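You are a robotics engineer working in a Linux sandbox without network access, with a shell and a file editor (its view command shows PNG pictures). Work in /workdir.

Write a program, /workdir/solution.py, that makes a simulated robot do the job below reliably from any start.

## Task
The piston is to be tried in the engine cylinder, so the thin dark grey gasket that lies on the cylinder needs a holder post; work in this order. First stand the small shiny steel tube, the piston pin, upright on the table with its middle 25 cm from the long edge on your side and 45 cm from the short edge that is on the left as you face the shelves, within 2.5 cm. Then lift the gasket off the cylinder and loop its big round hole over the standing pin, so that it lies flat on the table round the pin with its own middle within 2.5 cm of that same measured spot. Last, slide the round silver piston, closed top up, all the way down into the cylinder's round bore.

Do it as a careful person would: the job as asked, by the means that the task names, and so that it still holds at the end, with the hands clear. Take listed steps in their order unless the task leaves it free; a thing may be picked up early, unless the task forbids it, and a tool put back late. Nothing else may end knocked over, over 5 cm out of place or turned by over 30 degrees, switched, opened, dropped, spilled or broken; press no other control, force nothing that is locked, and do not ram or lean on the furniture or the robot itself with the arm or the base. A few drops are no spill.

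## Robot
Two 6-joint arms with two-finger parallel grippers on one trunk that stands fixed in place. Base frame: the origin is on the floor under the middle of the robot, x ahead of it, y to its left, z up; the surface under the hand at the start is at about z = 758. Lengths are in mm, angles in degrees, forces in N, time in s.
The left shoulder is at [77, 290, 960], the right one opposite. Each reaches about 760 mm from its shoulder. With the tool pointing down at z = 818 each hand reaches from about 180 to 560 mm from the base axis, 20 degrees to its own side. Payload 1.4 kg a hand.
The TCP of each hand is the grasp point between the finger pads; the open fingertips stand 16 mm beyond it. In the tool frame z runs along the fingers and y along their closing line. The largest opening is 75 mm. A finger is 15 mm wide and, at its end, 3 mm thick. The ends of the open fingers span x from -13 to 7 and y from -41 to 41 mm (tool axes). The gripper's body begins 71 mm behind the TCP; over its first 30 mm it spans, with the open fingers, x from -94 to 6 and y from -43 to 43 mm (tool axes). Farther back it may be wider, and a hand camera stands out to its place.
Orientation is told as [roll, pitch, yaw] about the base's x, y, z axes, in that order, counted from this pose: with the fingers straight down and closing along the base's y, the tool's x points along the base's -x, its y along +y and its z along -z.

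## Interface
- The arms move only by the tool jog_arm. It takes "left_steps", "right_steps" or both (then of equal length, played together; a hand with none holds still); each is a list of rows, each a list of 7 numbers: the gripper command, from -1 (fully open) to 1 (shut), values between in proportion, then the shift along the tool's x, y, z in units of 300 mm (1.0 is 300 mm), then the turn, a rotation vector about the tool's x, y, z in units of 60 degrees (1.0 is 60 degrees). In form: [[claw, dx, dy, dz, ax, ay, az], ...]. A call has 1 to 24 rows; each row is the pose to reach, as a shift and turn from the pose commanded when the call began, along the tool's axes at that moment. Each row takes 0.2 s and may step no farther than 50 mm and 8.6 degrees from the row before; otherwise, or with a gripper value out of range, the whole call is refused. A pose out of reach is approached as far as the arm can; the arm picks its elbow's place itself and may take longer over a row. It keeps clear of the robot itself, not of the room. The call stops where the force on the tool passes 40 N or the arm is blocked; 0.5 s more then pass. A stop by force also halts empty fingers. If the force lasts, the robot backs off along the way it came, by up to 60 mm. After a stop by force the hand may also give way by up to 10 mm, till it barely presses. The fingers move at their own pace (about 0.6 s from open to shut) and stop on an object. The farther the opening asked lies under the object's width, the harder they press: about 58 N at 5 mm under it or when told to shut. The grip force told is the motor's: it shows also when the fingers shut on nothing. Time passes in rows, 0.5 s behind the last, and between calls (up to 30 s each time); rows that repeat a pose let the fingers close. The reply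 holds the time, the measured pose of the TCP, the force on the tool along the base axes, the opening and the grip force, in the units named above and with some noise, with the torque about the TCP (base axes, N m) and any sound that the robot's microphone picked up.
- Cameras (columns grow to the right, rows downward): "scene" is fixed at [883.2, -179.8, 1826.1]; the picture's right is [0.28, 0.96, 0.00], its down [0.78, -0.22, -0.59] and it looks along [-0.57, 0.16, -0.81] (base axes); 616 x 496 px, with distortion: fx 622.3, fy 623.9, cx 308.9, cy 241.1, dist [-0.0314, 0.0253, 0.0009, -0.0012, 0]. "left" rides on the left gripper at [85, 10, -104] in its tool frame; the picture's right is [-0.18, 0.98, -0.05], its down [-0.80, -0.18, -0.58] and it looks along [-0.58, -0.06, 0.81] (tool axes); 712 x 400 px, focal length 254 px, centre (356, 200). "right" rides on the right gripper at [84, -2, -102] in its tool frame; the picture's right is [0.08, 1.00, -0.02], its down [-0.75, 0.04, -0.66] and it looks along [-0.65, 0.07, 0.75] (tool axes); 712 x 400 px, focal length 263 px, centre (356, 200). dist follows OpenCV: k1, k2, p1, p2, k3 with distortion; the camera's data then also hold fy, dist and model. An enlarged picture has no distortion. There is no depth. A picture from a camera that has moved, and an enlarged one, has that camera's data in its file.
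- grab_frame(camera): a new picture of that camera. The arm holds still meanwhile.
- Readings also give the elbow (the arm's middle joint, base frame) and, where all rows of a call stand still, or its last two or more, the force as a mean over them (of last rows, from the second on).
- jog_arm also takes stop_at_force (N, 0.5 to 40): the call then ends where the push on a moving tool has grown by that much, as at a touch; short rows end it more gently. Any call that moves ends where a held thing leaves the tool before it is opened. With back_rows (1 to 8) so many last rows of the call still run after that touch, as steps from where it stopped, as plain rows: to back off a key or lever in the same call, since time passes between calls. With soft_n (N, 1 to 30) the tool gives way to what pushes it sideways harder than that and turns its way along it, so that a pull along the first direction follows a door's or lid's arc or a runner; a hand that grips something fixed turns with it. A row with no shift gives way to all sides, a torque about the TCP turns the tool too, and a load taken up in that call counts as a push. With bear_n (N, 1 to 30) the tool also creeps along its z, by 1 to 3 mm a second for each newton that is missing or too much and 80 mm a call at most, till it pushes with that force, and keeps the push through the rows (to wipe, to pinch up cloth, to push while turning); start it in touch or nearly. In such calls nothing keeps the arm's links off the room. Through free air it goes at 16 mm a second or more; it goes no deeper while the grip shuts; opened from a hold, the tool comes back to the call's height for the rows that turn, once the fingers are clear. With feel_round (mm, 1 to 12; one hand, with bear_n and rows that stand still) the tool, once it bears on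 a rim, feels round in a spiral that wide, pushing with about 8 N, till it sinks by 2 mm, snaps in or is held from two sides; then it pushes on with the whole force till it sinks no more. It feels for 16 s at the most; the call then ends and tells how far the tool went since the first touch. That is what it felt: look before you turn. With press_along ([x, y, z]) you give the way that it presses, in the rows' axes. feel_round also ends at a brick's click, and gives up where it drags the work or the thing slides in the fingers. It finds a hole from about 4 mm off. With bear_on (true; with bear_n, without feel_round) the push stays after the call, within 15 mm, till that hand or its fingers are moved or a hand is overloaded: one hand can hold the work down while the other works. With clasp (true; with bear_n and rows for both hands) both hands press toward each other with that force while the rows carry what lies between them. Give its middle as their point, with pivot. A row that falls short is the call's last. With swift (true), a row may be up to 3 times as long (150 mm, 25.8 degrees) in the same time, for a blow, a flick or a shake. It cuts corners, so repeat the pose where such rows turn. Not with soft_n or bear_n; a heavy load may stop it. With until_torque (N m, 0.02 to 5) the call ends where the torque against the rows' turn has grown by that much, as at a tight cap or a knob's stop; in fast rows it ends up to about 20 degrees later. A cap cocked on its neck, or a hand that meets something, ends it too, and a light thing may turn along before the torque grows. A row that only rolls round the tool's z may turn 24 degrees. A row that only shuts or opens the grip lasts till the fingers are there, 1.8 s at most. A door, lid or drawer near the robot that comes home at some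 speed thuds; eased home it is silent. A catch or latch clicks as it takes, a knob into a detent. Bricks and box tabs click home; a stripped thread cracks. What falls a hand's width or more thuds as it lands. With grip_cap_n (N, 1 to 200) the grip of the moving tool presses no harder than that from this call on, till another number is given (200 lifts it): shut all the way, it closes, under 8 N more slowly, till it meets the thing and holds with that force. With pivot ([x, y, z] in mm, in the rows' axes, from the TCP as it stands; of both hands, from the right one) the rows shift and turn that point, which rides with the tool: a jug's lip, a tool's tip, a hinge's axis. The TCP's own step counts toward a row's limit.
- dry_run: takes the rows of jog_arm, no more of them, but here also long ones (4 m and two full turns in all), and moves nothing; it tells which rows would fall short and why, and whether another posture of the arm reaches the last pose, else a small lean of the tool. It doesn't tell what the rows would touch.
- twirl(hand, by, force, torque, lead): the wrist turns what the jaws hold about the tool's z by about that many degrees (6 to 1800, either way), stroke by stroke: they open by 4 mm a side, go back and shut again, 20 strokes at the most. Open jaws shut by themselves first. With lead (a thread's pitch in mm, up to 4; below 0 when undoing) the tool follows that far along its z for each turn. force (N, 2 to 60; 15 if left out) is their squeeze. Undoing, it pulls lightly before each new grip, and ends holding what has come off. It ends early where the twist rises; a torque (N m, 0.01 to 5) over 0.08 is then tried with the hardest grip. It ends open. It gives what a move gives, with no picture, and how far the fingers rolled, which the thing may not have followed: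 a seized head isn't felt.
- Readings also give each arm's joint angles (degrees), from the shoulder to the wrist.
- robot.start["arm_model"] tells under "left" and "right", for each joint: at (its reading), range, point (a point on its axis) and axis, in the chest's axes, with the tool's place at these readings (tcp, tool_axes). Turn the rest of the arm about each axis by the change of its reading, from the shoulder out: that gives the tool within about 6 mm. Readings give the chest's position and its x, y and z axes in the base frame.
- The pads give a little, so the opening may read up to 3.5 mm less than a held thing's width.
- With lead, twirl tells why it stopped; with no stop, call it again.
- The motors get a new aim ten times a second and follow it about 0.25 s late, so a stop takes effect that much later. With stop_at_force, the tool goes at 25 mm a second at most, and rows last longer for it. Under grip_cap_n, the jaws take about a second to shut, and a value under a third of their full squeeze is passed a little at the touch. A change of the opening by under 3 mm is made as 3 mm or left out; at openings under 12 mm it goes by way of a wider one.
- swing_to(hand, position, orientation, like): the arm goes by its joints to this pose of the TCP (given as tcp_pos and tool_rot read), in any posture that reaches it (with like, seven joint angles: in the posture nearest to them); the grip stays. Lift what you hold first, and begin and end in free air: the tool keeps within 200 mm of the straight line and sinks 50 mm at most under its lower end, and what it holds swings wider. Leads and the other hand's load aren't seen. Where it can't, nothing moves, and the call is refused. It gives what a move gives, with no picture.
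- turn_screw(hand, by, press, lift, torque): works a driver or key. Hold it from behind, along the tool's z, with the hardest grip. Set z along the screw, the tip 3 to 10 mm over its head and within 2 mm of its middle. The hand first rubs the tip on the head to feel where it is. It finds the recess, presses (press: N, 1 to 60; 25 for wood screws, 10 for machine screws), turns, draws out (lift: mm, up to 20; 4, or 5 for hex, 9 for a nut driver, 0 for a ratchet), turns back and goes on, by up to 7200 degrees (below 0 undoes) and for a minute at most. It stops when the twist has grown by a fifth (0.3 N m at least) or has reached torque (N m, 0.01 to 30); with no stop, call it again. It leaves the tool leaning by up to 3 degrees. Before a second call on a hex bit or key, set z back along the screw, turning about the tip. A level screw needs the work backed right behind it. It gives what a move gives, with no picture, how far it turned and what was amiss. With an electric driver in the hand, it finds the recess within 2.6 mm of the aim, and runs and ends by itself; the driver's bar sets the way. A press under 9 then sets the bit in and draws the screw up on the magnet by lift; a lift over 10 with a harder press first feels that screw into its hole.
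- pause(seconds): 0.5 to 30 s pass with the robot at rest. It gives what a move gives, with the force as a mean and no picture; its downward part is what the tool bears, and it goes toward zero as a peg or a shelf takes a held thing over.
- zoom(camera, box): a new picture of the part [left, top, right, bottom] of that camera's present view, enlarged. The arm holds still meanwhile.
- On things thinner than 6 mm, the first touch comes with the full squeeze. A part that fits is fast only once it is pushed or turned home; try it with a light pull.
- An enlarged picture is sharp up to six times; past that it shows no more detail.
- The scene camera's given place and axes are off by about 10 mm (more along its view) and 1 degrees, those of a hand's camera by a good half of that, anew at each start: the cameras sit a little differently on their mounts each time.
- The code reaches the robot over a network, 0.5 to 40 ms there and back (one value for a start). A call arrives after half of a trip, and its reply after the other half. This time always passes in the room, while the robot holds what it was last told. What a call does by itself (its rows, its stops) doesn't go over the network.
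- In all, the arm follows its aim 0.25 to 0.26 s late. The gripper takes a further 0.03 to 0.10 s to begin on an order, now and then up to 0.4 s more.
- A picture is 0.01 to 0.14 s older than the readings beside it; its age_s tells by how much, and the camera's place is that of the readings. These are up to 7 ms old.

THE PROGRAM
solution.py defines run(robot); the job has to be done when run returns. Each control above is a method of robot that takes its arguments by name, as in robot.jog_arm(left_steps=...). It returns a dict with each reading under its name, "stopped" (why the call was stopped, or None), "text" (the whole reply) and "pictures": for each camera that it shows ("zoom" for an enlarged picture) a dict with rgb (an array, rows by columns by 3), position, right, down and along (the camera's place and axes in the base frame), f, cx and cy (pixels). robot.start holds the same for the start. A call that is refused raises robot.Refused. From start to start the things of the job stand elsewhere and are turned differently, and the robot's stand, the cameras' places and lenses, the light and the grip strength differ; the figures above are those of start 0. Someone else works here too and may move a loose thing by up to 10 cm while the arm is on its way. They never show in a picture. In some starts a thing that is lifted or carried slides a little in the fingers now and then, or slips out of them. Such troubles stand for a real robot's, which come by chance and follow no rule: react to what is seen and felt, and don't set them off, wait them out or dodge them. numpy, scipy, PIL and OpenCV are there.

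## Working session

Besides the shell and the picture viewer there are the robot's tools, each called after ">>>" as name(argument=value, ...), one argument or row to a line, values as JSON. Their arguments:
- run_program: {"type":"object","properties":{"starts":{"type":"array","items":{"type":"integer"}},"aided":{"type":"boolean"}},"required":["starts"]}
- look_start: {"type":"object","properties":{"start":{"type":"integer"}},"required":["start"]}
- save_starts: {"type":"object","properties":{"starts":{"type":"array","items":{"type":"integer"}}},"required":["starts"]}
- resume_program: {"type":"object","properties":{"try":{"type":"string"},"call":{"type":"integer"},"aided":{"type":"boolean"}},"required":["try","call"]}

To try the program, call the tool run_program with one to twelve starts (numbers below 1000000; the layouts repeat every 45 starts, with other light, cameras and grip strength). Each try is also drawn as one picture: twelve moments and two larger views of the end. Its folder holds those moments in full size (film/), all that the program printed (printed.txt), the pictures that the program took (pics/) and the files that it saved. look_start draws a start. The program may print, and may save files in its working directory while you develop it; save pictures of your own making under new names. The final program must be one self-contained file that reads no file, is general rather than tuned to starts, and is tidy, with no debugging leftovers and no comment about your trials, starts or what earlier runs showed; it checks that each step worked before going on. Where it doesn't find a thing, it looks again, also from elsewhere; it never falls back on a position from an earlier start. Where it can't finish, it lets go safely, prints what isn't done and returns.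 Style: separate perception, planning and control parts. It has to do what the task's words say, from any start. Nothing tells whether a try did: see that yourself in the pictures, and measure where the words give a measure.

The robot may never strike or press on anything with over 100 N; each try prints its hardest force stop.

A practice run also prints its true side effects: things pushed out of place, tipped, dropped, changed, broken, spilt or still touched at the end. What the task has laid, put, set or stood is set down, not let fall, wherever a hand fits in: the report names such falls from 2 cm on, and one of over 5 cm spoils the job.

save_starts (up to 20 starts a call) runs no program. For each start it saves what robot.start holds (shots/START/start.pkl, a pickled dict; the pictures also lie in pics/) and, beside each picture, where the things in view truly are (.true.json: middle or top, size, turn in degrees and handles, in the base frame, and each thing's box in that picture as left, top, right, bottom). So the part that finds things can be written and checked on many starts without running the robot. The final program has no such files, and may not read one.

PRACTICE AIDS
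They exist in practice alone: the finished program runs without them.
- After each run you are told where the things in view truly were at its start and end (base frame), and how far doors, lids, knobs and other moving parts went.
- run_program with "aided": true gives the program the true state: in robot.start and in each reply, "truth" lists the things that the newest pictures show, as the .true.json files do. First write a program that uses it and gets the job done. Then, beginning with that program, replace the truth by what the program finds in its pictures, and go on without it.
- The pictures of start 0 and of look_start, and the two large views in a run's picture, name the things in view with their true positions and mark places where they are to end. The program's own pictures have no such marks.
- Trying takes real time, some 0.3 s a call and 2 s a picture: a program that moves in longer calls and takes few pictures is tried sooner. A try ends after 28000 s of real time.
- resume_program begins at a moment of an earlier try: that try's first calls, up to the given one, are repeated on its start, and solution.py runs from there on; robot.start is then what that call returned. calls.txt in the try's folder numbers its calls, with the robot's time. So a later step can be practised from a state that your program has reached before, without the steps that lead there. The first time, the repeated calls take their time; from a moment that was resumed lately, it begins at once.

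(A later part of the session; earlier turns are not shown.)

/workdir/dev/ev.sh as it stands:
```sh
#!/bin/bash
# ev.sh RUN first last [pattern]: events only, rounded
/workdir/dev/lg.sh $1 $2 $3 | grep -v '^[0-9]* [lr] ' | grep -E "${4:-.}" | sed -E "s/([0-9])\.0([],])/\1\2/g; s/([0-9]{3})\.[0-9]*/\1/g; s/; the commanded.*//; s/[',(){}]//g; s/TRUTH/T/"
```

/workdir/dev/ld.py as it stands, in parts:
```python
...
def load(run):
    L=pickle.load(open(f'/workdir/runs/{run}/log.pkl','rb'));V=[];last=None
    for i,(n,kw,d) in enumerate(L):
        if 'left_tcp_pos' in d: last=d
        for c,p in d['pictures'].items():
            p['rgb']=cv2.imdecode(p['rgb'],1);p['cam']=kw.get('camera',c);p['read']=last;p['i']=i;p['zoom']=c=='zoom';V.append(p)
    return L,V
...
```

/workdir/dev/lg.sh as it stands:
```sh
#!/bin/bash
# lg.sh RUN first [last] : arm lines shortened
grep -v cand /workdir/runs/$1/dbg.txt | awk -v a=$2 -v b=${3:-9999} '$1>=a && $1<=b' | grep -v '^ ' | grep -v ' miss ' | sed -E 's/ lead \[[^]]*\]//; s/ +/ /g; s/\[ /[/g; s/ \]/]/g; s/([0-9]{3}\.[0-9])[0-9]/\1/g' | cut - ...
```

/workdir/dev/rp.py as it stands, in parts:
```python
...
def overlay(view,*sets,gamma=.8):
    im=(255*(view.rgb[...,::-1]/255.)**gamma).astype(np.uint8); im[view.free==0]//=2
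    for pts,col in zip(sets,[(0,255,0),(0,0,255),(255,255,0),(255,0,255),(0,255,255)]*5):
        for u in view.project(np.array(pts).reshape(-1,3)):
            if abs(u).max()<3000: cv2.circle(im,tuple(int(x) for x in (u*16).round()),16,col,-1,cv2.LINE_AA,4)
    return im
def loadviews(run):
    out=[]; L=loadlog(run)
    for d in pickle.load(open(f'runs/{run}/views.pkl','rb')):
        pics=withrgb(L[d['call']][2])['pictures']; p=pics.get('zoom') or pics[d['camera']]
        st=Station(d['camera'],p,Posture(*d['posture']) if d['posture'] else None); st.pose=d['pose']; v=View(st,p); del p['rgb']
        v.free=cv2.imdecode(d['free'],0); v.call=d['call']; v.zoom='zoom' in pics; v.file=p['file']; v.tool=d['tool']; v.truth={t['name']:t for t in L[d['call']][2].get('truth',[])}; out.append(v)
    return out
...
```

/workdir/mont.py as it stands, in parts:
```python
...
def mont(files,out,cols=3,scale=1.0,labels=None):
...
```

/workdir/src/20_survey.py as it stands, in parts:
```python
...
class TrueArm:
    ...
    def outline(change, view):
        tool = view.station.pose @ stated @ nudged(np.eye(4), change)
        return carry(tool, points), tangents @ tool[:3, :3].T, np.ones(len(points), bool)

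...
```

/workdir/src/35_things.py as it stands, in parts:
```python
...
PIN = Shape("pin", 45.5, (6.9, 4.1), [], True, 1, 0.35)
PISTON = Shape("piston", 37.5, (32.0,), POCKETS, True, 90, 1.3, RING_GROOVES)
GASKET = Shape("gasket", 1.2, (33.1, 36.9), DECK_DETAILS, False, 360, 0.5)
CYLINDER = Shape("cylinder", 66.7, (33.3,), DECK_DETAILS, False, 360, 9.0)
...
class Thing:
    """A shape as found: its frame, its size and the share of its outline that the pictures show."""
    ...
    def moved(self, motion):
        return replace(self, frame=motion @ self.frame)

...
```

```bash
cd /workdir && ls runs | tail -20; ls runs/029_start2 | head -20; for s in 2; do dev/ev.sh 029_start$s 0 9999 'SETBACK|UNDONE|PLAN|HEIGHT|HOLD|TRUTH|SLID' | head -120; done
```

```text
021_start0
022_start0
023_start0
024_start0
025_start0
026_start0
027_start0
028_start0
029_start1
029_start10
029_start17
029_start2
029_start29
029_start3
029_start4
029_start5
029_start6
029_start7
029_start8
029_start9
calls.txt
dbg.txt
film
film.png
log.pkl
pics
printed.txt
solution.py
states.pkl
views.pkl
0 T st pin: [601 271 789] -133 0 gasket: [495 -17 835] -87 0 piston: [270 47 786] 162 0 linder: [495 -5 8
41 UNDONE [stand the pin on the spot]
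41 PLAN pin left room 1.0 lean 20.0 swing 0.0 0.0
51 HOLD pin [2.01 0.01 -0.19] -0.95 0.97 tilted [6.49 -0.65 -2.1] [-0.84 -2.37] 1.0
53 HOLD pin [1.11 -0.78 -0.4] -0.98 1.0 tilted [0.52 -0.61 -0.16] [0.26 -0.22] 1.0
77 UNDONE [loop the gasket over the pin]
77 SLIDE -135 [-31.36 28.71 -0.]
77 PLAN gasket right room 1.0 lean 25.0 swing -4.87 -9.56
89 SLID [array[-28.27 24.86 2.01] np.float640.8658008658008658]
89 SLIDE -135 [-3.7 3.43 -0.]
89 PLAN gasket left room 1.0 lean 0.0 swing 84.19 -0.92
98 SETBACK the fingers have not closed on the gasket
119 UNDONE [loop the gasket over the pin]
119 SLIDE 180 [9.84 4.89 -0.]
119 PLAN gasket left room 1.0 lean 0.0 swing 61.11 -1.32
127 HOLD gasket [1. 4.48 2.34] 12.08 0.4 tilted [6.01 5.1 -0.15] [-0.15 0.04] 0.92
129 HOLD gasket [1.23 -0.91 -1.79] 0.9 0.78 tilted [0.99 -0.13 -0.92] [1.35 -0.33] 0.9
164 UNDONE [slide the piston into the bore]
164 PLAN piston right room 1.0 lean 20.0 swing 0.0 0.0
170 T st pin: [401 240 789] -139 0 gasket: [405 232 768] -100 0
177 T piston: [270 46 803] 162 0
177 HOLD piston [0.01 -0.1 0.46] -0.33 0.83 tilted [0.1 0.1 0.33] [-0.09 -0.16] 0.82
181 HOLD piston [-0.29 0.13 0.09] 0.12 0.85 tilted [-0.29 0.13 0.08] [-0.05 0.1] 0.85
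185 HEIGHT [4.23 4.12 1.97] way -132
188 HEIGHT [-0.62 -2.68 -0.17] way -132
189 HEIGHT [1.81 -0.59 0.13] way -132
189 HEIGHT [1.81 -0.59 0.13] way -132
189 HEIGHT [1.81 -0.59 0.13] way -132
189 HEIGHT [1.81 -0.59 0.13] way -132
192 HOLD piston [-0.2 -0.67 0.19] -2.29 0.87 tilted [0.3 -0.23 -0.2] [-0.29 -0.44] 0.86
196 HEIGHT [4.15 3.92 2.06] way -135
199 HEIGHT [0.32 -2.76 0.23] way -135
200 HEIGHT [0.43 -2.67 1.32] way -135
200 HEIGHT [0.43 -2.67 1.32] way -135
200 HEIGHT [0.43 -2.67 1.32] way -135
200 HEIGHT [0.43 -2.67 1.32] way -135
203 HOLD piston [-0.14 0.09 -0.19] 0.11 0.86 tilted [-0.03 0.17 -0.27] [-0.11 -0.02] 0.85
208 HEIGHT [3.93 3.86 1.34] way -134
210 HEIGHT [-1.07 -4.67 0.78] way -134
211 HEIGHT [-0.46 -3.78 3.02] way -134
211 HEIGHT [-0.46 -3.78 3.02] way -134
211 HEIGHT [-0.46 -3.78 3.02] way -134
211 HEIGHT [-0.46 -3.78 3.02] way -134
217 HOLD piston [1.78 1.78 -6.22] 1.19 0.67 tilted [-0.07 0.23 -2.41] [-3.26 -2.63] 0.87
225 HEIGHT [4.35 -5.17 0.27] way 133
227 HEIGHT [-2.32 2.04 -0.64] way 133
228 HEIGHT [-0.88 0.35 -0.03] way 133
228 HEIGHT [-0.88 0.35 -0.03] way 133
228 HEIGHT [-0.88 0.35 -0.03] way 133
228 HEIGHT [-0.88 0.35 -0.03] way 133
231 HOLD piston [-0.91 -0.81 0.83] -0.23 0.9 tilted [-0.11 -0.17 -0.01] [-0.76 -0.53] 0.86
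235 HEIGHT [3.84 4.79 1.24] way -135
237 HEIGHT [-0.17 -3.08 -0.38] way -135
238 HEIGHT [1.14 -1.35 0.26] way -135
238 HEIGHT [1.14 -1.35 0.26] way -135
238 HEIGHT [1.14 -1.35 0.26] way -135
238 HEIGHT [1.14 -1.35 0.26] way -135
239 SETBACK the piston does not enter the bore
242 T piston: [268 46 805] 162 0
242 HOLD piston [-0.05 -0.51 0.13] -0.03 0.88 tilted [0.09 -0.14 -0.18] [-0.17 -0.38] 0.87
284 UNDONE [slide the piston into the bore]
284 PLAN piston right room 1.0 lean 19.95 swing -0.0 0.0
290 T piston: [269 47 786] 162 0
295 T piston: [268 47 803] 162 0
295 HOLD piston [-0.3 0.28 -0.29] -0.02 0.84 tilted [-0.28 0.32 -0.31] [0.05 -0.06] 0.84
299 HOLD piston [0.29 -0.45 -0.02] 0.02 0.86 tilted [0.3 -0.44 -0.03] [-0.08 0.08] 0.86
308 HEIGHT [3.92 4.08 1.17] way -133
310 HEIGHT [0.28 -0.66 -2.04] way -133
311 HEIGHT [-2.84 -0.48 -5.66] way -133
312 HEIGHT [-1.95 -2.3 -6.75] way -133
313 HEIGHT [-2.05 -1.74 -6.64] way -133
314 HEIGHT [-1.34 -2.05 -4.75] way -133
314 HEIGHT [-1.34 -2.05 -4.75] way -133
314 HEIGHT [-1.34 -2.05 -4.75] way -133
315 HEIGHT [-1.24 0.78 1.35] way -133
315 HEIGHT [-1.24 0.78 1.35] way -133
318 HOLD piston [-2.87 -1.17 2.47] -4.11 0.51 tilted [-1.6 -0.85 0.21] [-6.52 -3.98] 0.88
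322 HEIGHT [2.49 3.74 -0.54] way -134
324 HEIGHT [3.86 0.46 -0.92] way -134
325 HEIGHT [4.38 1.22 -0.47] way -134
325 HEIGHT [4.38 1.22 -0.47] way -134
325 HEIGHT [4.38 1.22 -0.47] way -134
325 HEIGHT [4.38 1.22 -0.47] way -134
325 SETBACK the right arm cannot reach along its way
328 SETBACK the right arm finds no free way
330 SETBACK the right arm finds no free way
332 SETBACK the right arm finds no free way
334 SETBACK the right arm finds no free way
336 SETBACK the right arm finds no free way
338 SETBACK the right arm finds no free way
340 SETBACK the right arm finds no free way
342 SETBACK the right arm finds no free way
344 SETBACK the right arm finds no free way
346 SETBACK the right arm finds no free way
348 SETBACK the right arm finds no free way
350 SETBACK the right arm finds no free way
352 SETBACK the right arm finds no free way
354 SETBACK the right arm finds no free way
356 SETBACK the right arm finds no free way
```

View /workdir/start0/pics/000_scene.png

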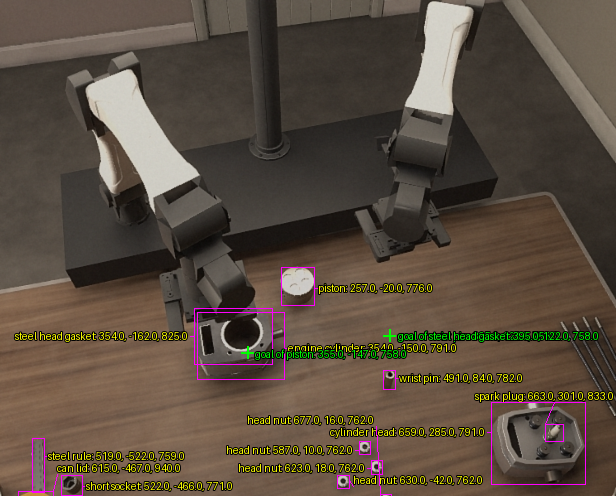

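```bash
cd /workdir && dev/lg.sh 029_start2 178 212; cat > dev/t.py <<'E'
exec(open('/workdir/dev/rp.py').read())
run=sys.argv[1]; calls=[int(a) for a in sys.argv[2:]]
V={v.call:v for v in loadviews(run)}
S=pickle.load(open(f'runs/{run}/states.pkl','rb'))
un = lambda t: t and Thing(dict(pin=PIN, piston=PISTON, gasket=GASKET, cylinder=CYLINDER)[t[0]], *t[1:])
fs=[]
for c in calls:
    v=V[c]; s=pickle.loads(S[c]); sets=[]
    for t in map(un,s['things']):
        p,_,f=t.outline(v); sets.append(p[f])
    for a in s['arms']:
        if a['load']:
            t=un(a['load']).moved(v.tool); p,_,f=t.outline(v); sets.append(p[f])
    cv2.imwrite(f'v/o{c}.png',overlay(v,*sets)); fs.append(f'v/o{c}.png')
mont('v/a.png',2,1,fs)
E
cp dev/t.py dev/ov.py; python3 dev/ov.py 029_start2 181 182 299 300; cat mont.py
```

```text
178 r 328.1 [483.6 -5.02 846.9] F [-6.1 -4.2 -2.5] w 63.6 51.4 
179 r 328.8 [483.6 -5.02 846.9] F [-6.1 -5. -2.7] w 63.6 51.9 
180 r 330.1 [482.2 -3.99 838.0] F [2. 1.2 0.1] w 63.6 52.0 
181 HOLD piston [-0.29 0.13 0.09] 0.12 0.85 tilted [-0.29 0.13 0.08] [-0.05 0.1] 0.85
181 tongue 2 0.66 0.0 1.0
182 GLANCE cylinder [483.7 -7.06 827.7] [1.1 -0.68 1.03] -87.49 0.9
183 r 333.3 [486.3 -3.65 832.8] F [4.6 3.2 -1.6] w 63.6 52.1 
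184 r 334.4 [487.4 -3.28 836.6] F [-0.8 0.1 -3.] w 63.6 51.4 
185 r 336.4 [487.9 -2.94 829.7] F [1.4 2.2 -0.6] w 63.6 51.4 
185 HEIGHT [4.23 4.12 1.97] way -132.8
186 r 337.7 [486.5 -3.95 826.4] F [-4.5 -3.5 -0.9] w 63.6 51.7 
187 r 343.1 [482.0 -8.16 828.6] F [-4.8 -3.3 -2.1] w 63.5 51.6 
188 r 346.2 [483.1 -9.74 827.5] F [-6.5 -5. -1.7] w 63.5 50.9 
188 HEIGHT [-0.62 -2.68 -0.17] way -132.8
189 r 347.8 [485.5 -7.65 827.9] F [-0.5 -0.4 -0.7] w 63.5 51.3 
189 HEIGHT [1.81 -0.59 0.13] way -132.8
189 HEIGHT [1.81 -0.59 0.13] way -132.8
189 HEIGHT [1.81 -0.59 0.13] way -132.8
189 HEIGHT [1.81 -0.59 0.13] way -132.8
190 r 349.4 [485.4 -6.77 839.3] F [-5.4 -3.7 -2.3] w 63.5 51.2 
191 r 350.5 [484.8 -6.54 839.7] F [-5.6 -4.4 -2.3] w 63.5 51.0 
192 HOLD piston [-0.2 -0.67 0.19] -2.29 0.87 tilted [0.3 -0.23 -0.2] [-0.29 -0.44] 0.86
192 tongue 2 0.65 0.0 1.0
193 GLANCE cylinder [482.7 -6.34 827.0] [-1.04 0.72 -0.67] -87.29 0.92
194 r 353.7 [484.2 -1.78 832.7] F [5. 3.2 -1.1] w 63.5 51.3 
195 r 354.9 [486.5 -2.52 836.2] F [4.8 4.1 -1.6] w 63.5 51.8 
196 r 356.8 [486.8 -2.42 829.1] F [-1.1 0.6 -0.2] w 63.5 51.4 
196 HEIGHT [4.15 3.92 2.06] way -135.1
197 r 358.1 [486.0 -3.19 825.6] F [-4.5 -2.9 -1.1] w 63.5 51.1 
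198 r 363.5 [482.2 -7.96 828.2] F [-5.1 -3.5 -2.] w 63.5 50.5 
199 r 366.6 [483.0 -9.11 827.3] F [-5.6 -4.3 -1.9] w 63.5 51.0 
199 HEIGHT [0.32 -2.76 0.23] way -135.1
200 r 368.1 [483.1 -9.02 828.4] F [1.1 2.4 0.] w 63.5 51.4 
200 HEIGHT [0.43 -2.67 1.32] way -135.1
200 HEIGHT [0.43 -2.67 1.32] way -135.1
200 HEIGHT [0.43 -2.67 1.32] way -135.1
200 HEIGHT [0.43 -2.67 1.32] way -135.1
201 r 369.7 [484.3 -6.97 838.1] F [-3.4 -3.6 -1.] w 63.5 51.0 
202 r 370.8 [483.5 -6.31 839.4] F [-5.9 -4.5 -2.3] w 63.5 51.5 
203 HOLD piston [-0.14 0.09 -0.19] 0.11 0.86 tilted [-0.03 0.17 -0.27] [-0.11 -0.02] 0.85
203 tongue 2 0.65 0.0 1.0
204 GLANCE cylinder [482.8 -6.3 827.2] [0.13 0.04 0.17] -87.39 0.92
205 r 374.0 [484.5 -0.48 832.6] F [4.5 3.2 -0.7] w 63.5 52.1 
206 r 375.3 [485.9 -3.8 835.5] F [-1. 0.5 -3.2] w 63.5 50.5 
207 r 376.2 [485.8 -3.35 835.0] F [-3. -1.2 -1.9] w 63.5 51.2 
208 r 378.0 [486.7 -2.44 828.6] F [-0.1 1. 0.8] w 63.5 51.3 
208 HEIGHT [3.93 3.86 1.34] way -134.9
209 r 383.4 [482. -7.5 828.5] F [-4. -2.4 -2.] w 63.5 51.2 
210 r 386.5 [481.7 -10.98 828.0] F [-7.6 -5.6 -1.5] w 63.3 49.4 
210 HEIGHT [-1.07 -4.67 0.78] way -134.9
211 r 388.0 [482.3 -10.08 830.2] F [-9.5 -6.7 -2.9] w 63.3 49.3 
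211 HEIGHT [-0.46 -3.78 3.02] way -134.9
211 HEIGHT [-0.46 -3.78 3.02] way -134.9
211 HEIGHT [-0.46 -3.78 3.02] way -134.9
211 HEIGHT [-0.46 -3.78 3.02] way -134.9
212 r 389.6 [485.4 -6.79 840.1] F [-6.5 -4.4 -1.6] w 63.1 49.7 
import sys,cv2,numpy as np
def mont(files,out,cols=3,scale=1.0,labels=None):
    ims=[]
    for i,f in enumerate(files):
        im=cv2.imread(f) if isinstance(f,str) else f.copy()
        if im is None: continue
        if scale!=1: im=cv2.resize(im,None,fx=scale,fy=scale,interpolation=cv2.INTER_AREA)
        lab=labels[i] if labels else (f[-40:] if isinstance(f,str) else str(i))
        cv2.putText(im,lab,(5,15),cv2.FONT_HERSHEY_SIMPLEX,0.45,(0,255,255),1)
        ims.append(im)
    h=max(i.shape[0] for i in ims);w=max(i.shape[1] for i in ims)
    rows=(len(ims)+cols-1)//cols
    M=np.zeros((rows*h,cols*w,3),np.uint8)
    for k,im in enumerate(ims):
        M[k//cols*h:k//cols*h+im.shape[0],k%cols*w:k%cols*w+im.shape[1]]=im
    cv2.imwrite(out,M)
if __name__=='__main__':
    mont(sys.argv[4:],sys.argv[1],int(sys.argv[2]),float(sys.argv[3]))[ WARN:0@1.051] global loadsave.cpp:275 findDecoder imread_('a'): can't open/read file: check file path/integrity
[ WARN:0@1.051] global loadsave.cpp:275 findDecoder imread_('p'): can't open/read file: check file path/integrity
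[ WARN:0@1.051] global loadsave.cpp:275 findDecoder imread_('n'): can't open/read file: check file path/integrity
[ WARN:0@1.051] global loadsave.cpp:275 findDecoder imread_('g'): can't open/read file: check file path/integrity
Traceback (most recent call last):
  File "/workdir/dev/ov.py", line 15, in <module>
    mont('v/a.png',2,1,fs)
    ~~~~^^^^^^^^^^^^^^^^^^
  File "/workdir/mont.py", line 11, in mont
    h=max(i.shape[0] for i in ims);w=max(i.shape[1] for i in ims)
ValueError: max() iterable argument is empty
```

View /workdir/v/a.png

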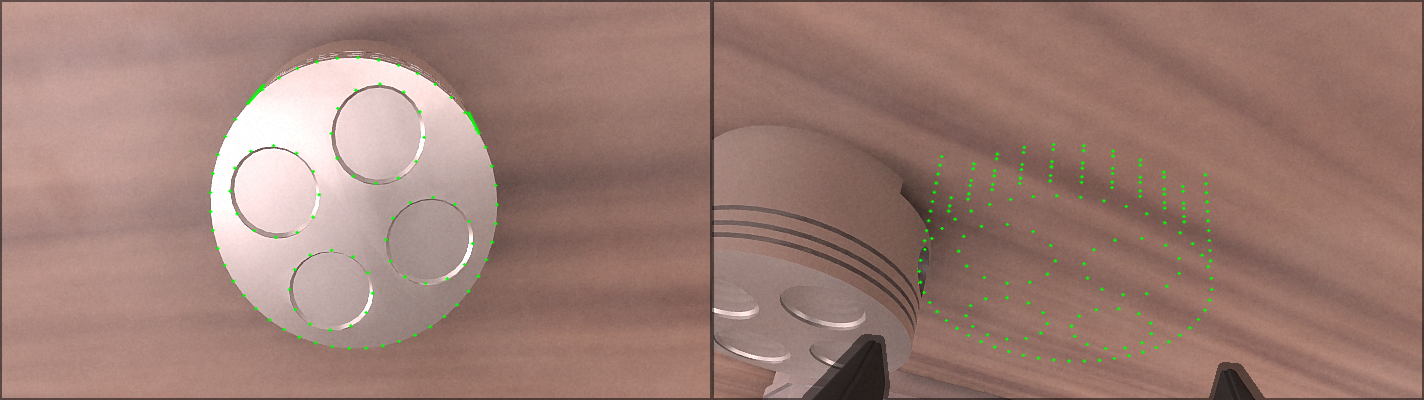

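```bash
cd /workdir && sed -i "s/mont('v\/a.png',2,1,fs)/mont(fs,'v\/a.png',2,1)/" dev/ov.py; python3 dev/ov.py 029_start2 181 182 299 217
```

```text
(no output)
```

View /workdir/v/a.png

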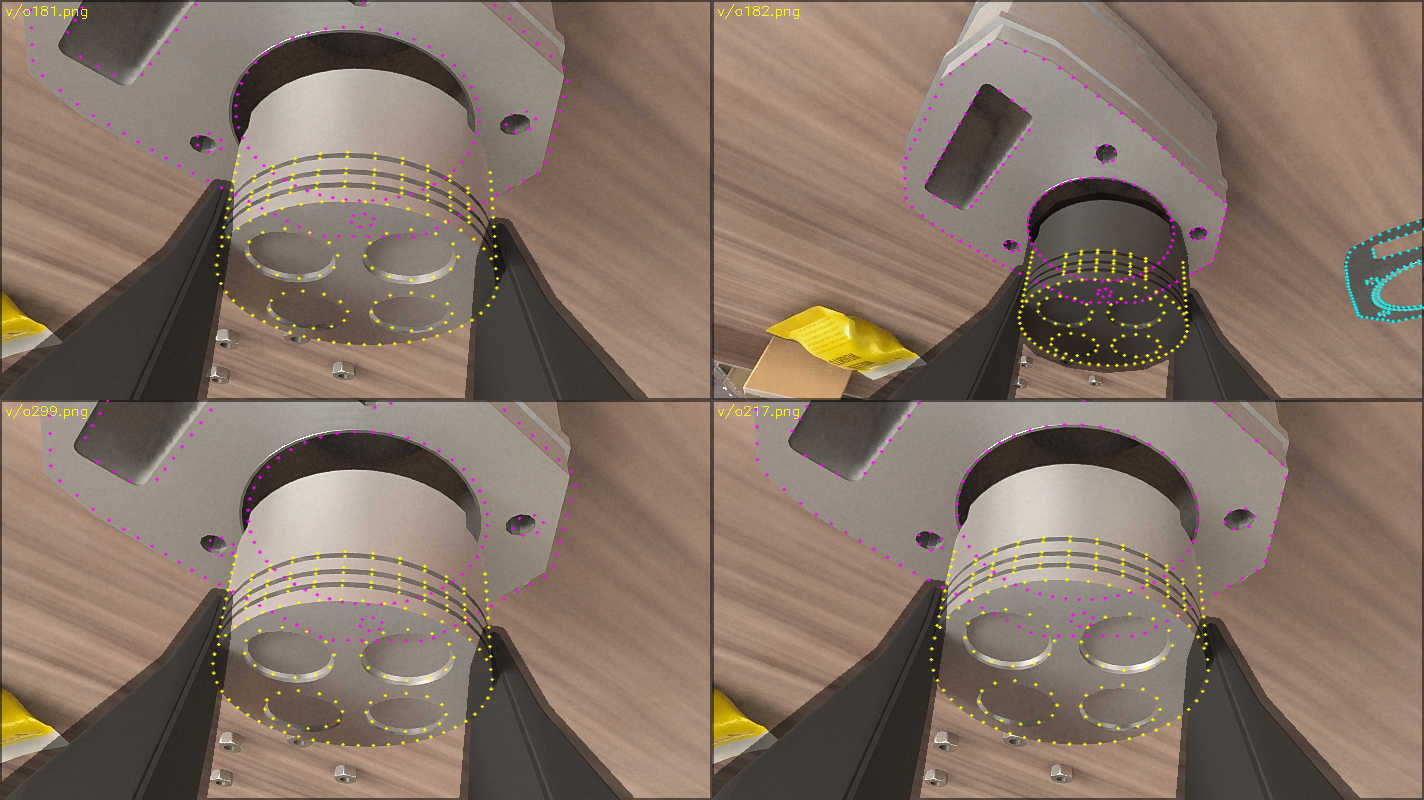

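```bash
cd /workdir && for s in 1 4 6 8 9 17; do echo == $s; dev/ev.sh 029_start$s 0 9999 'PLAN piston|HEIGHT|HOLD piston|IN BORE|enter' | awk '!s[$0]++' | sed -E 's/HOLD piston.*tilted/HOLD/; s/HEIGHT/H/' | tr '\n' ';' | cut -c1-3300; echo; done
```

```text
== 1
134 PLAN piston right room 1.0 lean 0.0 swing 0.0 0.0;172 PLAN piston right room 1.0 lean 0.0 swing 0.0 0.0;181 HOLD [0.3 0.2 -0.87] [0.08 0.08] 0.85;185 HOLD [-0.13 -0.06 0.19] [0.16 -0.01] 0.85;189 H [3.42 -3.78 1.31] way 139;191 H [-2.43 1.76 -1.62] way 139;192 H [0.25 0.48 -1.79] way 139;193 H [0.19 3.26 -1.75] way 139;194 H [-0.11 2.68 -1.28] way 139;195 H [-2.5 1.3 -0.21] way 139;199 HOLD [-0.1 0.05 0.13] [0. -0.07] 0.87;205 H [3.55 -4.06 0.89] way 140;207 H [-2.32 1.73 -2.01] way 140;208 H [0.77 1.56 -2.22] way 140;209 H [0.9 1.69 -2.22] way 140;210 H [0.9 0.87 -1.85] way 140;211 H [-4.12 1.46 -0.78] way 140;214 HOLD [0. 0.11 -0.39] [-0.25 -0.11] 0.86;218 H [3.57 -2.82 1.68] way 140;221 H [-2.2 2.2 -2.51] way 140;222 H [-0.1 1.26 -14.08] way 140;223 H [-0.1 1.49 -17.99] way 140;224 H [-0.15 1.05 -17.79] way 140;247 IN BORE [1.28 0.97 28.94] 2.41 0.49 0.74;

== 4
142 PLAN piston right room 1.0 lean 25.0 swing 0.0 0.0;156 HOLD [-0.2 -0.03 -1.6] [-0.04 -0.01] 0.85;161 HOLD [-0. -0.14 -0.03] [-0.01 0.05] 0.86;164 H [5.57 2.67 2.01] way -161;167 H [-0.07 -2.1 -1.79] way -161;168 H [-2.29 0.05 -16.56] way -161;169 H [-1.88 -0.3 -26.07] way -161;170 H [-1.23 0.3 -25.5] way -161;193 IN BORE [-0.99 -0.85 -1.93] 1.64 0.73 0.62;

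== 6
140 PLAN piston right room 1.0 lean 20.0 swing 0.0 -0.0;148 HOLD [-0.15 -0.29 -0.13] [0.06 -0.07] 0.84;153 HOLD [0.01 0.46 0.26] [0.07 0.07] 0.85;157 H [4.83 3.09 1.6] way -151;160 H [-0.6 -0.22 -2.13] way -151;161 H [-1.42 0.56 -6.15] way -151;162 H [-0.52 -0.44 -17.47] way -151;163 H [-0.04 -0.12 -16.97] way -151;239 IN BORE [-0.22 -0.47 -2.58] 0.98 0.81 0.83;

== 8
487 PLAN piston right room 1.0 lean 40.0 swing 0.0 0.0;495 HOLD [0.04 -0.16 -2.33] [-0.09 -0.02] 0.8;499 HOLD [0.05 0.08 -0.87] [2.48 2.85] 0.82;505 H [5.62 2.61 2.13] way -156;508 H [-4.14 -0.97 0.97] way -156;509 H [-3.36 -0.45 1.84] way -156;512 HOLD [-0.03 -0.01 -0.09] [-0.65 -0.29] 0.81;516 H [5.77 0.41 2.99] way -161;519 H [-3.06 1.91 0.47] way -161;520 H [-1.26 2.51 1.03] way -161;524 HOLD [-0.18 0.13 0.25] [-0.38 -0.17] 0.8;528 H [4.95 -0.48 1.27] way -166;530 H [-2.78 3.74 0.66] way -166;531 H [-1.08 3.85 0.9] way -166;534 HOLD [0.03 -0.19 -0.27] [-0.64 -0.29] 0.8;538 H [4.88 -3.19 4.07] way 117;541 H [-3.71 10.52 0.36] way 117;542 H [-3.12 10.99 0.61] way 117;546 HOLD [-0.11 0.27 0.14] [0.03 -0.01] 0.79;550 H [4.07 2.85 1.93] way -146;553 H [-4.93 -2.32 -0.18] way -146;554 H [-4.8 -1.53 0.72] way -146;555 SETBACK the piston does not enter the bore;558 HOLD [0.62 0.11 -1.43] [-3.08 -1.24] 0.83;

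== 9
164 PLAN piston right room 1.0 lean 0.0 swing 0.0 40.0;174 HOLD [0.14 -0.32 -0.28] [0.16 0.05] 0.91;179 HOLD [-0.24 -0.04 0.] [-0.06 -0.08] 0.9;185 H [5. 2.32 0.15] way -148;187 H [-1.94 -0.19 -1.39] way -148;188 H [-1.66 -0.56 -1.36] way -148;189 H [-2.28 -1.2 5.81] way -148;192 HOLD [-0.15 0.05 -0.02] [0.02 -0.17] 0.88;196 H [2.91 1.1 -1.7] way -148;199 H [-9.89 -4.81 -2.46] way -148;200 H [-5.75 -2.25 -3.18] way -148;201 H [-4.1 -1.38 -2.99] way -148;202 H [-3.53 -1.59 -1.61] way -148;203 H [-3.6 0.14 5.19] way -148;206 HOLD [0.01 0.02 0.18] [0.11 0.11] 0.94;211 H [3.85 2.57 -1.38] way -147;213 H [-2.46 1.17 -1.28] way -147;214 H [-1.65 1.91 -1.02] way -147;215 H [-3.89 -0.91 4.17] way -147;218 HOLD [0.05 0.05 -0.04] [0.06 0.22] 0.89;221 H [2.8 -3.96 1.73] way 121;224 H [-1.13 3.66 -2.19] way 121;225 H [-0.09 2.06 -2.71] way 121;226 H [0.54 2.66 -3.06] way 121;227 H [0.71 2.15 -2.28] way 121;228 H [-0.8 2.61 -0.62] way 121;235 HOLD [-0.1 -0.15 -0.09] [-0.28 -0.7] 0.93;238 H [5.4 2.84 0.76] way -147;240 H [-9.27 -5.02 -2.82] way -147;241 H [-6.27 -3.34 -4.] way -147;242 H [-4.07 -2.23 -3.89] way -147;243 H [-4.31 -2.69 -2.78] way -147;244 H [-2.76 -1.02 3.12] way -147;245 SETBACK the piston does not enter the bore;248 HOLD [-0.19 -0.41 0.12] [-0.04 0.09] 0.9;286 PLAN piston right room 1.0 lean 0.16 swing -0.0 40.0;296 HOLD [-0.15 -0.09 -0.22] [0.05 0.11] 0.93;301 HOLD [-0.15 -0.07 0.25] [-0.01 -0.06] 0.93;305 H [3.39 -4.48 0.71] way 122;307 H [-1.05 1.82 -1.25] way 122;308 H [-1.44 -0.24 -0.79] way 122;311 HOLD [0.19 -0.06 0.14] [0.1 0.61] 0.9;314 H [2.58 -4.24 -1.06] way 122;316 H [-1.31 2.4 -1.05] way 122;317 H [-1.03 1.77 -0.4] way 122;320 HOLD [-0.09 0.04 -0.05] [0.09 0.15] 0.89;323 H [2.65 -4.29 -0.74] way 122;325 H [-1.55 2.4 -1.38] way 122;326 H [-1.05 1.19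 -0.87] way 122;329 HOLD [-0.18 -0.09 -0.26] [0.02 -0.] 0.87;333 H [4.76 3.18 -0.23] way -147;335 H [-2.68 -0.66 -1.81] way -147;336 H [-1.97 1.03 -2.25] way -147;337 H [-1.86 0.79 -2.08] way -147;338 H [-1.37 0.84 -1.09] way -147;339 H [-2.13 -0.13 6.42] way -147;342 HOLD [0.13 0.05 0.19] [-0.17 -0.42] 0.91;346 H [3.5 -4.93 0.92] way 123;348 H [-1.52 1.81 -0.76] way 123;349 H [-1.29 1.09 -0.21] way 123;350 SETBACK the piston does not enter the bore;353 HOLD [0.27 0.22 -0.44] [-0.34 -0.09] 0.93;391 PLAN piston right room 1.0 lean 0.11 swing -0.0 40.0;402 HOLD [-0.14 0.07 0.17] [0.11 0.14] 0.93;406 HOLD [0.08 0.41 0.41] [-0.07 -0.04] 0.9;409 H [0.77 -4.73 -0.87] way 122;411 H [-1.06 2.02 -2.7] way 122;412 H [0.48 0.15 -3.76] way 122;413 H [0.33 0.59 -4.18] way 122;414 H [-0.77 0.81 -3.28] way 122;415 H [-1.49 4.22 -1.21] way 122;416 H [-1.89 3.22 -1.14] way 122;420 HOLD [0.14 -0.6 -0.27] [0.18 0.46] 0.9;423 H [3.15 -3.28 2.46] way 122;426 H [-4.27 8.62 -3.86] way 122;427 H [-4.06 4.65 -4.62] way 122;428 H [-3.55 4.53 -4.84] way 122;429 H [-3.72 5.11 -3.95] way 122;430 H [-2.22 3.05 -2.56] way 122;431 H [-2.39 3.25 -2.] way 122;435 HOLD [-0.14 0.46 0.09] [0.02 -0.03] 0.91;439 H [3.23 -3.55 1.22] way 122;441 H [-4.35 8.64 -3.52] way 122;442 H [-3.1 5.34 -4.27] way 122;443 H [-2.94 4.77 -4.35] way 122;444 H [-2.3 5.48 -3.29] way 122;445 H [-2.35 3.82 -2.46] way 122;446 H [-3.54 2.54 -1.55] way 122;451 HOLD [0.02 -0.07 -0.31] [-0.07 -0.3] 0.86;455 H [4.37 2.97 -0.85] way -146;457 H [-

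== 17
138 PLAN piston right room 1.0 lean 30.0 swing 0.0 0.0;147 HOLD [-0.73 -0.1 0.82] [-0.3 -0.25] 0.81;152 HOLD [0.07 -0.04 0.44] [-0.1 -0.02] 0.83;155 H [5.38 0.78 2.2] way -164;158 H [-2.8 1.51 -0.56] way -164;159 H [-2.16 1.64 -0.08] way -164;162 HOLD [0.21 -0.37 -0.23] [-0.28 -0.06] 0.85;166 H [6.33 1.62 3.43] way -164;169 H [-2.26 0.92 -1.26] way -164;170 H [-1.83 0.41 -1.03] way -164;171 H [-2.89 -1.23 3.09] way -164;174 HOLD [-0.47 -0.13 0.44] [-0.82 -0.2] 0.84;180 H [5.65 0.46 2.77] way -163;183 H [-2.16 1.68 -2.72] way -163;184 H [-3.03 -1.08 -20.62] way -163;185 H [-2.51 -0.88 -20.76] way -163;210 IN BORE [-1.57 -0.68 -0.84] 1.34 0.87 0.71;
```

```bash
cd /workdir && which gcc cc g++ clang tcc; python3 -c "import numba" ; python3 -c "import mujoco"; cat > dev/t.py <<'E'
import json,glob
for s in range(0,30):
    f=glob.glob(f'/workdir/shots/{s}/pics/*scene.true.json')
    if not f: continue
    T=json.load(open(f[0])); T=T if isinstance(T,list) else T.get('things',T)
    d={t['name']:t for t in T}
    print(s,*[(n[-6:],d[n].get('size')) for n in ('wrist pin','piston','steel head gasket','engine cylinder') if n in d])
E
python3 dev/t.py | tr -d "'()," ; for s in 1 2 4 6 8 9 17; do echo -n "$s: "; grep -E "INSPECT (piston|cyl|gask|pin)" runs/029_start$s/dbg.txt | awk '{printf "%s %s; ", substr($3,1,3), $(NF-2)}' | cut -c1-200; echo; done
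```

```text
0 st pin [15.0 14.0 49.0] piston [64.0 64.0 38.0] gasket [135.0 103.0 1.0] linder [154.0 104.0 67.0]
1 st pin [15.0 14.0 47.0] piston [68.0 68.0 41.0] gasket [132.0 101.0 1.0] linder [165.0 111.0 71.0]
2 st pin [14.0 13.0 44.0] piston [64.0 64.0 38.0] gasket [128.0 99.0 1.0] linder [155.0 105.0 67.0]
3 st pin [14.0 14.0 46.0] piston [63.0 63.0 37.0] gasket [131.0 101.0 1.0] linder [152.0 103.0 66.0]
4 st pin [14.0 13.0 47.0] piston [70.0 70.0 42.0] gasket [127.0 98.0 1.0] linder [169.0 114.0 73.0]
5 st pin [16.0 15.0 50.0] piston [67.0 67.0 40.0] gasket [135.0 103.0 1.0] linder [162.0 109.0 70.0]
6 st pin [16.0 15.0 47.0] piston [64.0 64.0 38.0] gasket [134.0 103.0 1.0] linder [154.0 104.0 67.0]
7 st pin [14.0 14.0 43.0] piston [63.0 63.0 37.0] gasket [137.0 105.0 1.0] linder [152.0 103.0 66.0]
8 st pin [14.0 14.0 44.0] piston [65.0 65.0 39.0] gasket [128.0 98.0 1.0] linder [157.0 106.0 68.0]
9 st pin [14.0 13.0 47.0] piston [70.0 70.0 41.0] gasket [133.0 102.0 1.0] linder [169.0 114.0 73.0]
10 st pin [14.0 13.0 46.0] piston [65.0 65.0 38.0] gasket [135.0 104.0 1.0] linder [156.0 105.0 67.0]
11 st pin [15.0 14.0 45.0] piston [64.0 64.0 38.0] gasket [129.0 99.0 1.0] linder [153.0 104.0 66.0]
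12 st pin [14.0 14.0 44.0] piston [71.0 71.0 42.0] gasket [132.0 102.0 1.0] linder [172.0 116.0 74.0]
13 st pin [14.0 13.0 43.0] piston [68.0 68.0 40.0] gasket [130.0 100.0 1.0] linder [163.0 110.0 70.0]
14 st pin [15.0 15.0 50.0] piston [65.0 65.0 39.0] gasket [138.0 106.0 1.0] linder [158.0 107.0 68.0]
15 st pin [15.0 14.0 49.0] piston [67.0 67.0 40.0] gasket [130.0 100.0 1.0] linder [163.0 110.0 70.0]
16 st pin [16.0 15.0 48.0] piston [72.0 72.0 43.0] gasket [136.0 104.0 1.0] linder [173.0 117.0 75.0]
17 st pin [14.0 13.0 45.0] piston [69.0 69.0 41.0] gasket [136.0 105.0 1.0] linder [168.0 113.0 72.0]
18 st pin [14.0 13.0 45.0] piston [68.0 68.0 40.0] gasket [131.0 100.0 1.0] linder [165.0 111.0 71.0]
19 st pin [16.0 15.0 44.0] piston [64.0 64.0 38.0] gasket [137.0 105.0 1.0] linder [153.0 104.0 66.0]
20 st pin [14.0 14.0 46.0] piston [65.0 65.0 39.0] gasket [128.0 98.0 1.0] linder [157.0 106.0 68.0]
22 st pin [14.0 13.0 46.0] piston [67.0 67.0 40.0] gasket [138.0 106.0 1.0] linder [162.0 109.0 70.0]
23 st pin [15.0 14.0 46.0] piston [65.0 65.0 39.0] gasket [137.0 106.0 1.0] linder [157.0 106.0 68.0]
24 st pin [15.0 14.0 46.0] piston [68.0 68.0 40.0] gasket [136.0 105.0 1.0] linder [164.0 111.0 71.0]
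25 st pin [15.0 14.0 49.0] piston [71.0 71.0 42.0] gasket [128.0 98.0 1.0] linder [171.0 116.0 74.0]
26 st pin [15.0 15.0 43.0] piston [71.0 71.0 42.0] gasket [129.0 99.0 1.0] linder [172.0 116.0 74.0]
27 st pin [16.0 15.0 43.0] piston [64.0 64.0 38.0] gasket [129.0 99.0 1.0] linder [155.0 105.0 67.0]
28 st pin [16.0 15.0 46.0] piston [65.0 65.0 38.0] gasket [138.0 106.0 1.0] linder [156.0 106.0 68.0]
29 st pin [14.0 13.0 43.0] piston [65.0 65.0 38.0] gasket [129.0 99.0 1.0] linder [156.0 105.0 67.0]
1: pin 1.06; pin 1.05; gas 0.99; pin 1.04; gas 0.98; cyl 1.04; pis 1.07; pin 1.06; gas 0.97; cyl 1.03; pis 1.07; pis 1.06; pin 1.06; gas 0.97; pin 1.06; gas 0.96; 

2: pin 1.0; pin 1.0; gas 0.96; pin 1.0; gas 0.96; gas 0.96; pin 0.99; gas 0.96; cyl 0.98; pis 1.0; pin 0.99; gas 0.95; cyl 0.98; pis 1.01; 

4: pin 1.0; pin 0.99; gas 0.95; pin 0.99; gas 0.95; cyl 1.07; pis 1.09; pin 1.0; gas 0.94; 

6: pin 1.1; pin 1.1; gas 1.0; pin 1.11; gas 0.99; cyl 0.97; pis 1.0; pin 1.11; gas 0.97; pin 1.11; gas 0.95; pin 1.13; gas 0.98; 

8: pin 0.99; pin 0.99; gas 0.96; pin 0.98; gas 0.96; pin 0.98; gas 0.96; pin 0.98; gas 0.95; pin 0.99; gas 0.95; pin 1.0; gas 0.95; gas 0.96; cyl 0.99; pis 0.98; pin 0.98; gas 0.91; pin 0.98; gas 0.91; p

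9: pin 1.01; pin 1.01; gas 0.99; pin 1.0; gas 0.99; gas 0.99; pin 0.99; gas 0.98; cyl 1.04; pis 1.08; pin 0.98; gas 0.98; cyl 1.05; pis 1.08; pin 0.99; gas 0.97; cyl 1.05; pis 1.09; pin 1.01; gas 0.97; p

17: pin 0.99; pin 0.99; gas 1.02; pin 1.0; gas 1.01; cyl 1.06; pis 1.08; pin 1.0; gas 1.02; 
which: no gcc in (/usr/local/sbin:/usr/local/bin:/usr/sbin:/usr/bin:/sbin:/bin)
which: no cc in (/usr/local/sbin:/usr/local/bin:/usr/sbin:/usr/bin:/sbin:/bin)
which: no g++ in (/usr/local/sbin:/usr/local/bin:/usr/sbin:/usr/bin:/sbin:/bin)
which: no clang in (/usr/local/sbin:/usr/local/bin:/usr/sbin:/usr/bin:/sbin:/bin)
which: no tcc in (/usr/local/sbin:/usr/local/bin:/usr/sbin:/usr/bin:/sbin:/bin)
Traceback (most recent call last):
  File "<string>", line 1, in <module>
    import numba
ModuleNotFoundError: No module named 'numba'
```

```bash
cd /workdir && python3 -c "import mujoco; print(mujoco.__version__)"; echo rc $?
```

```text
3.10.0
rc 0
```

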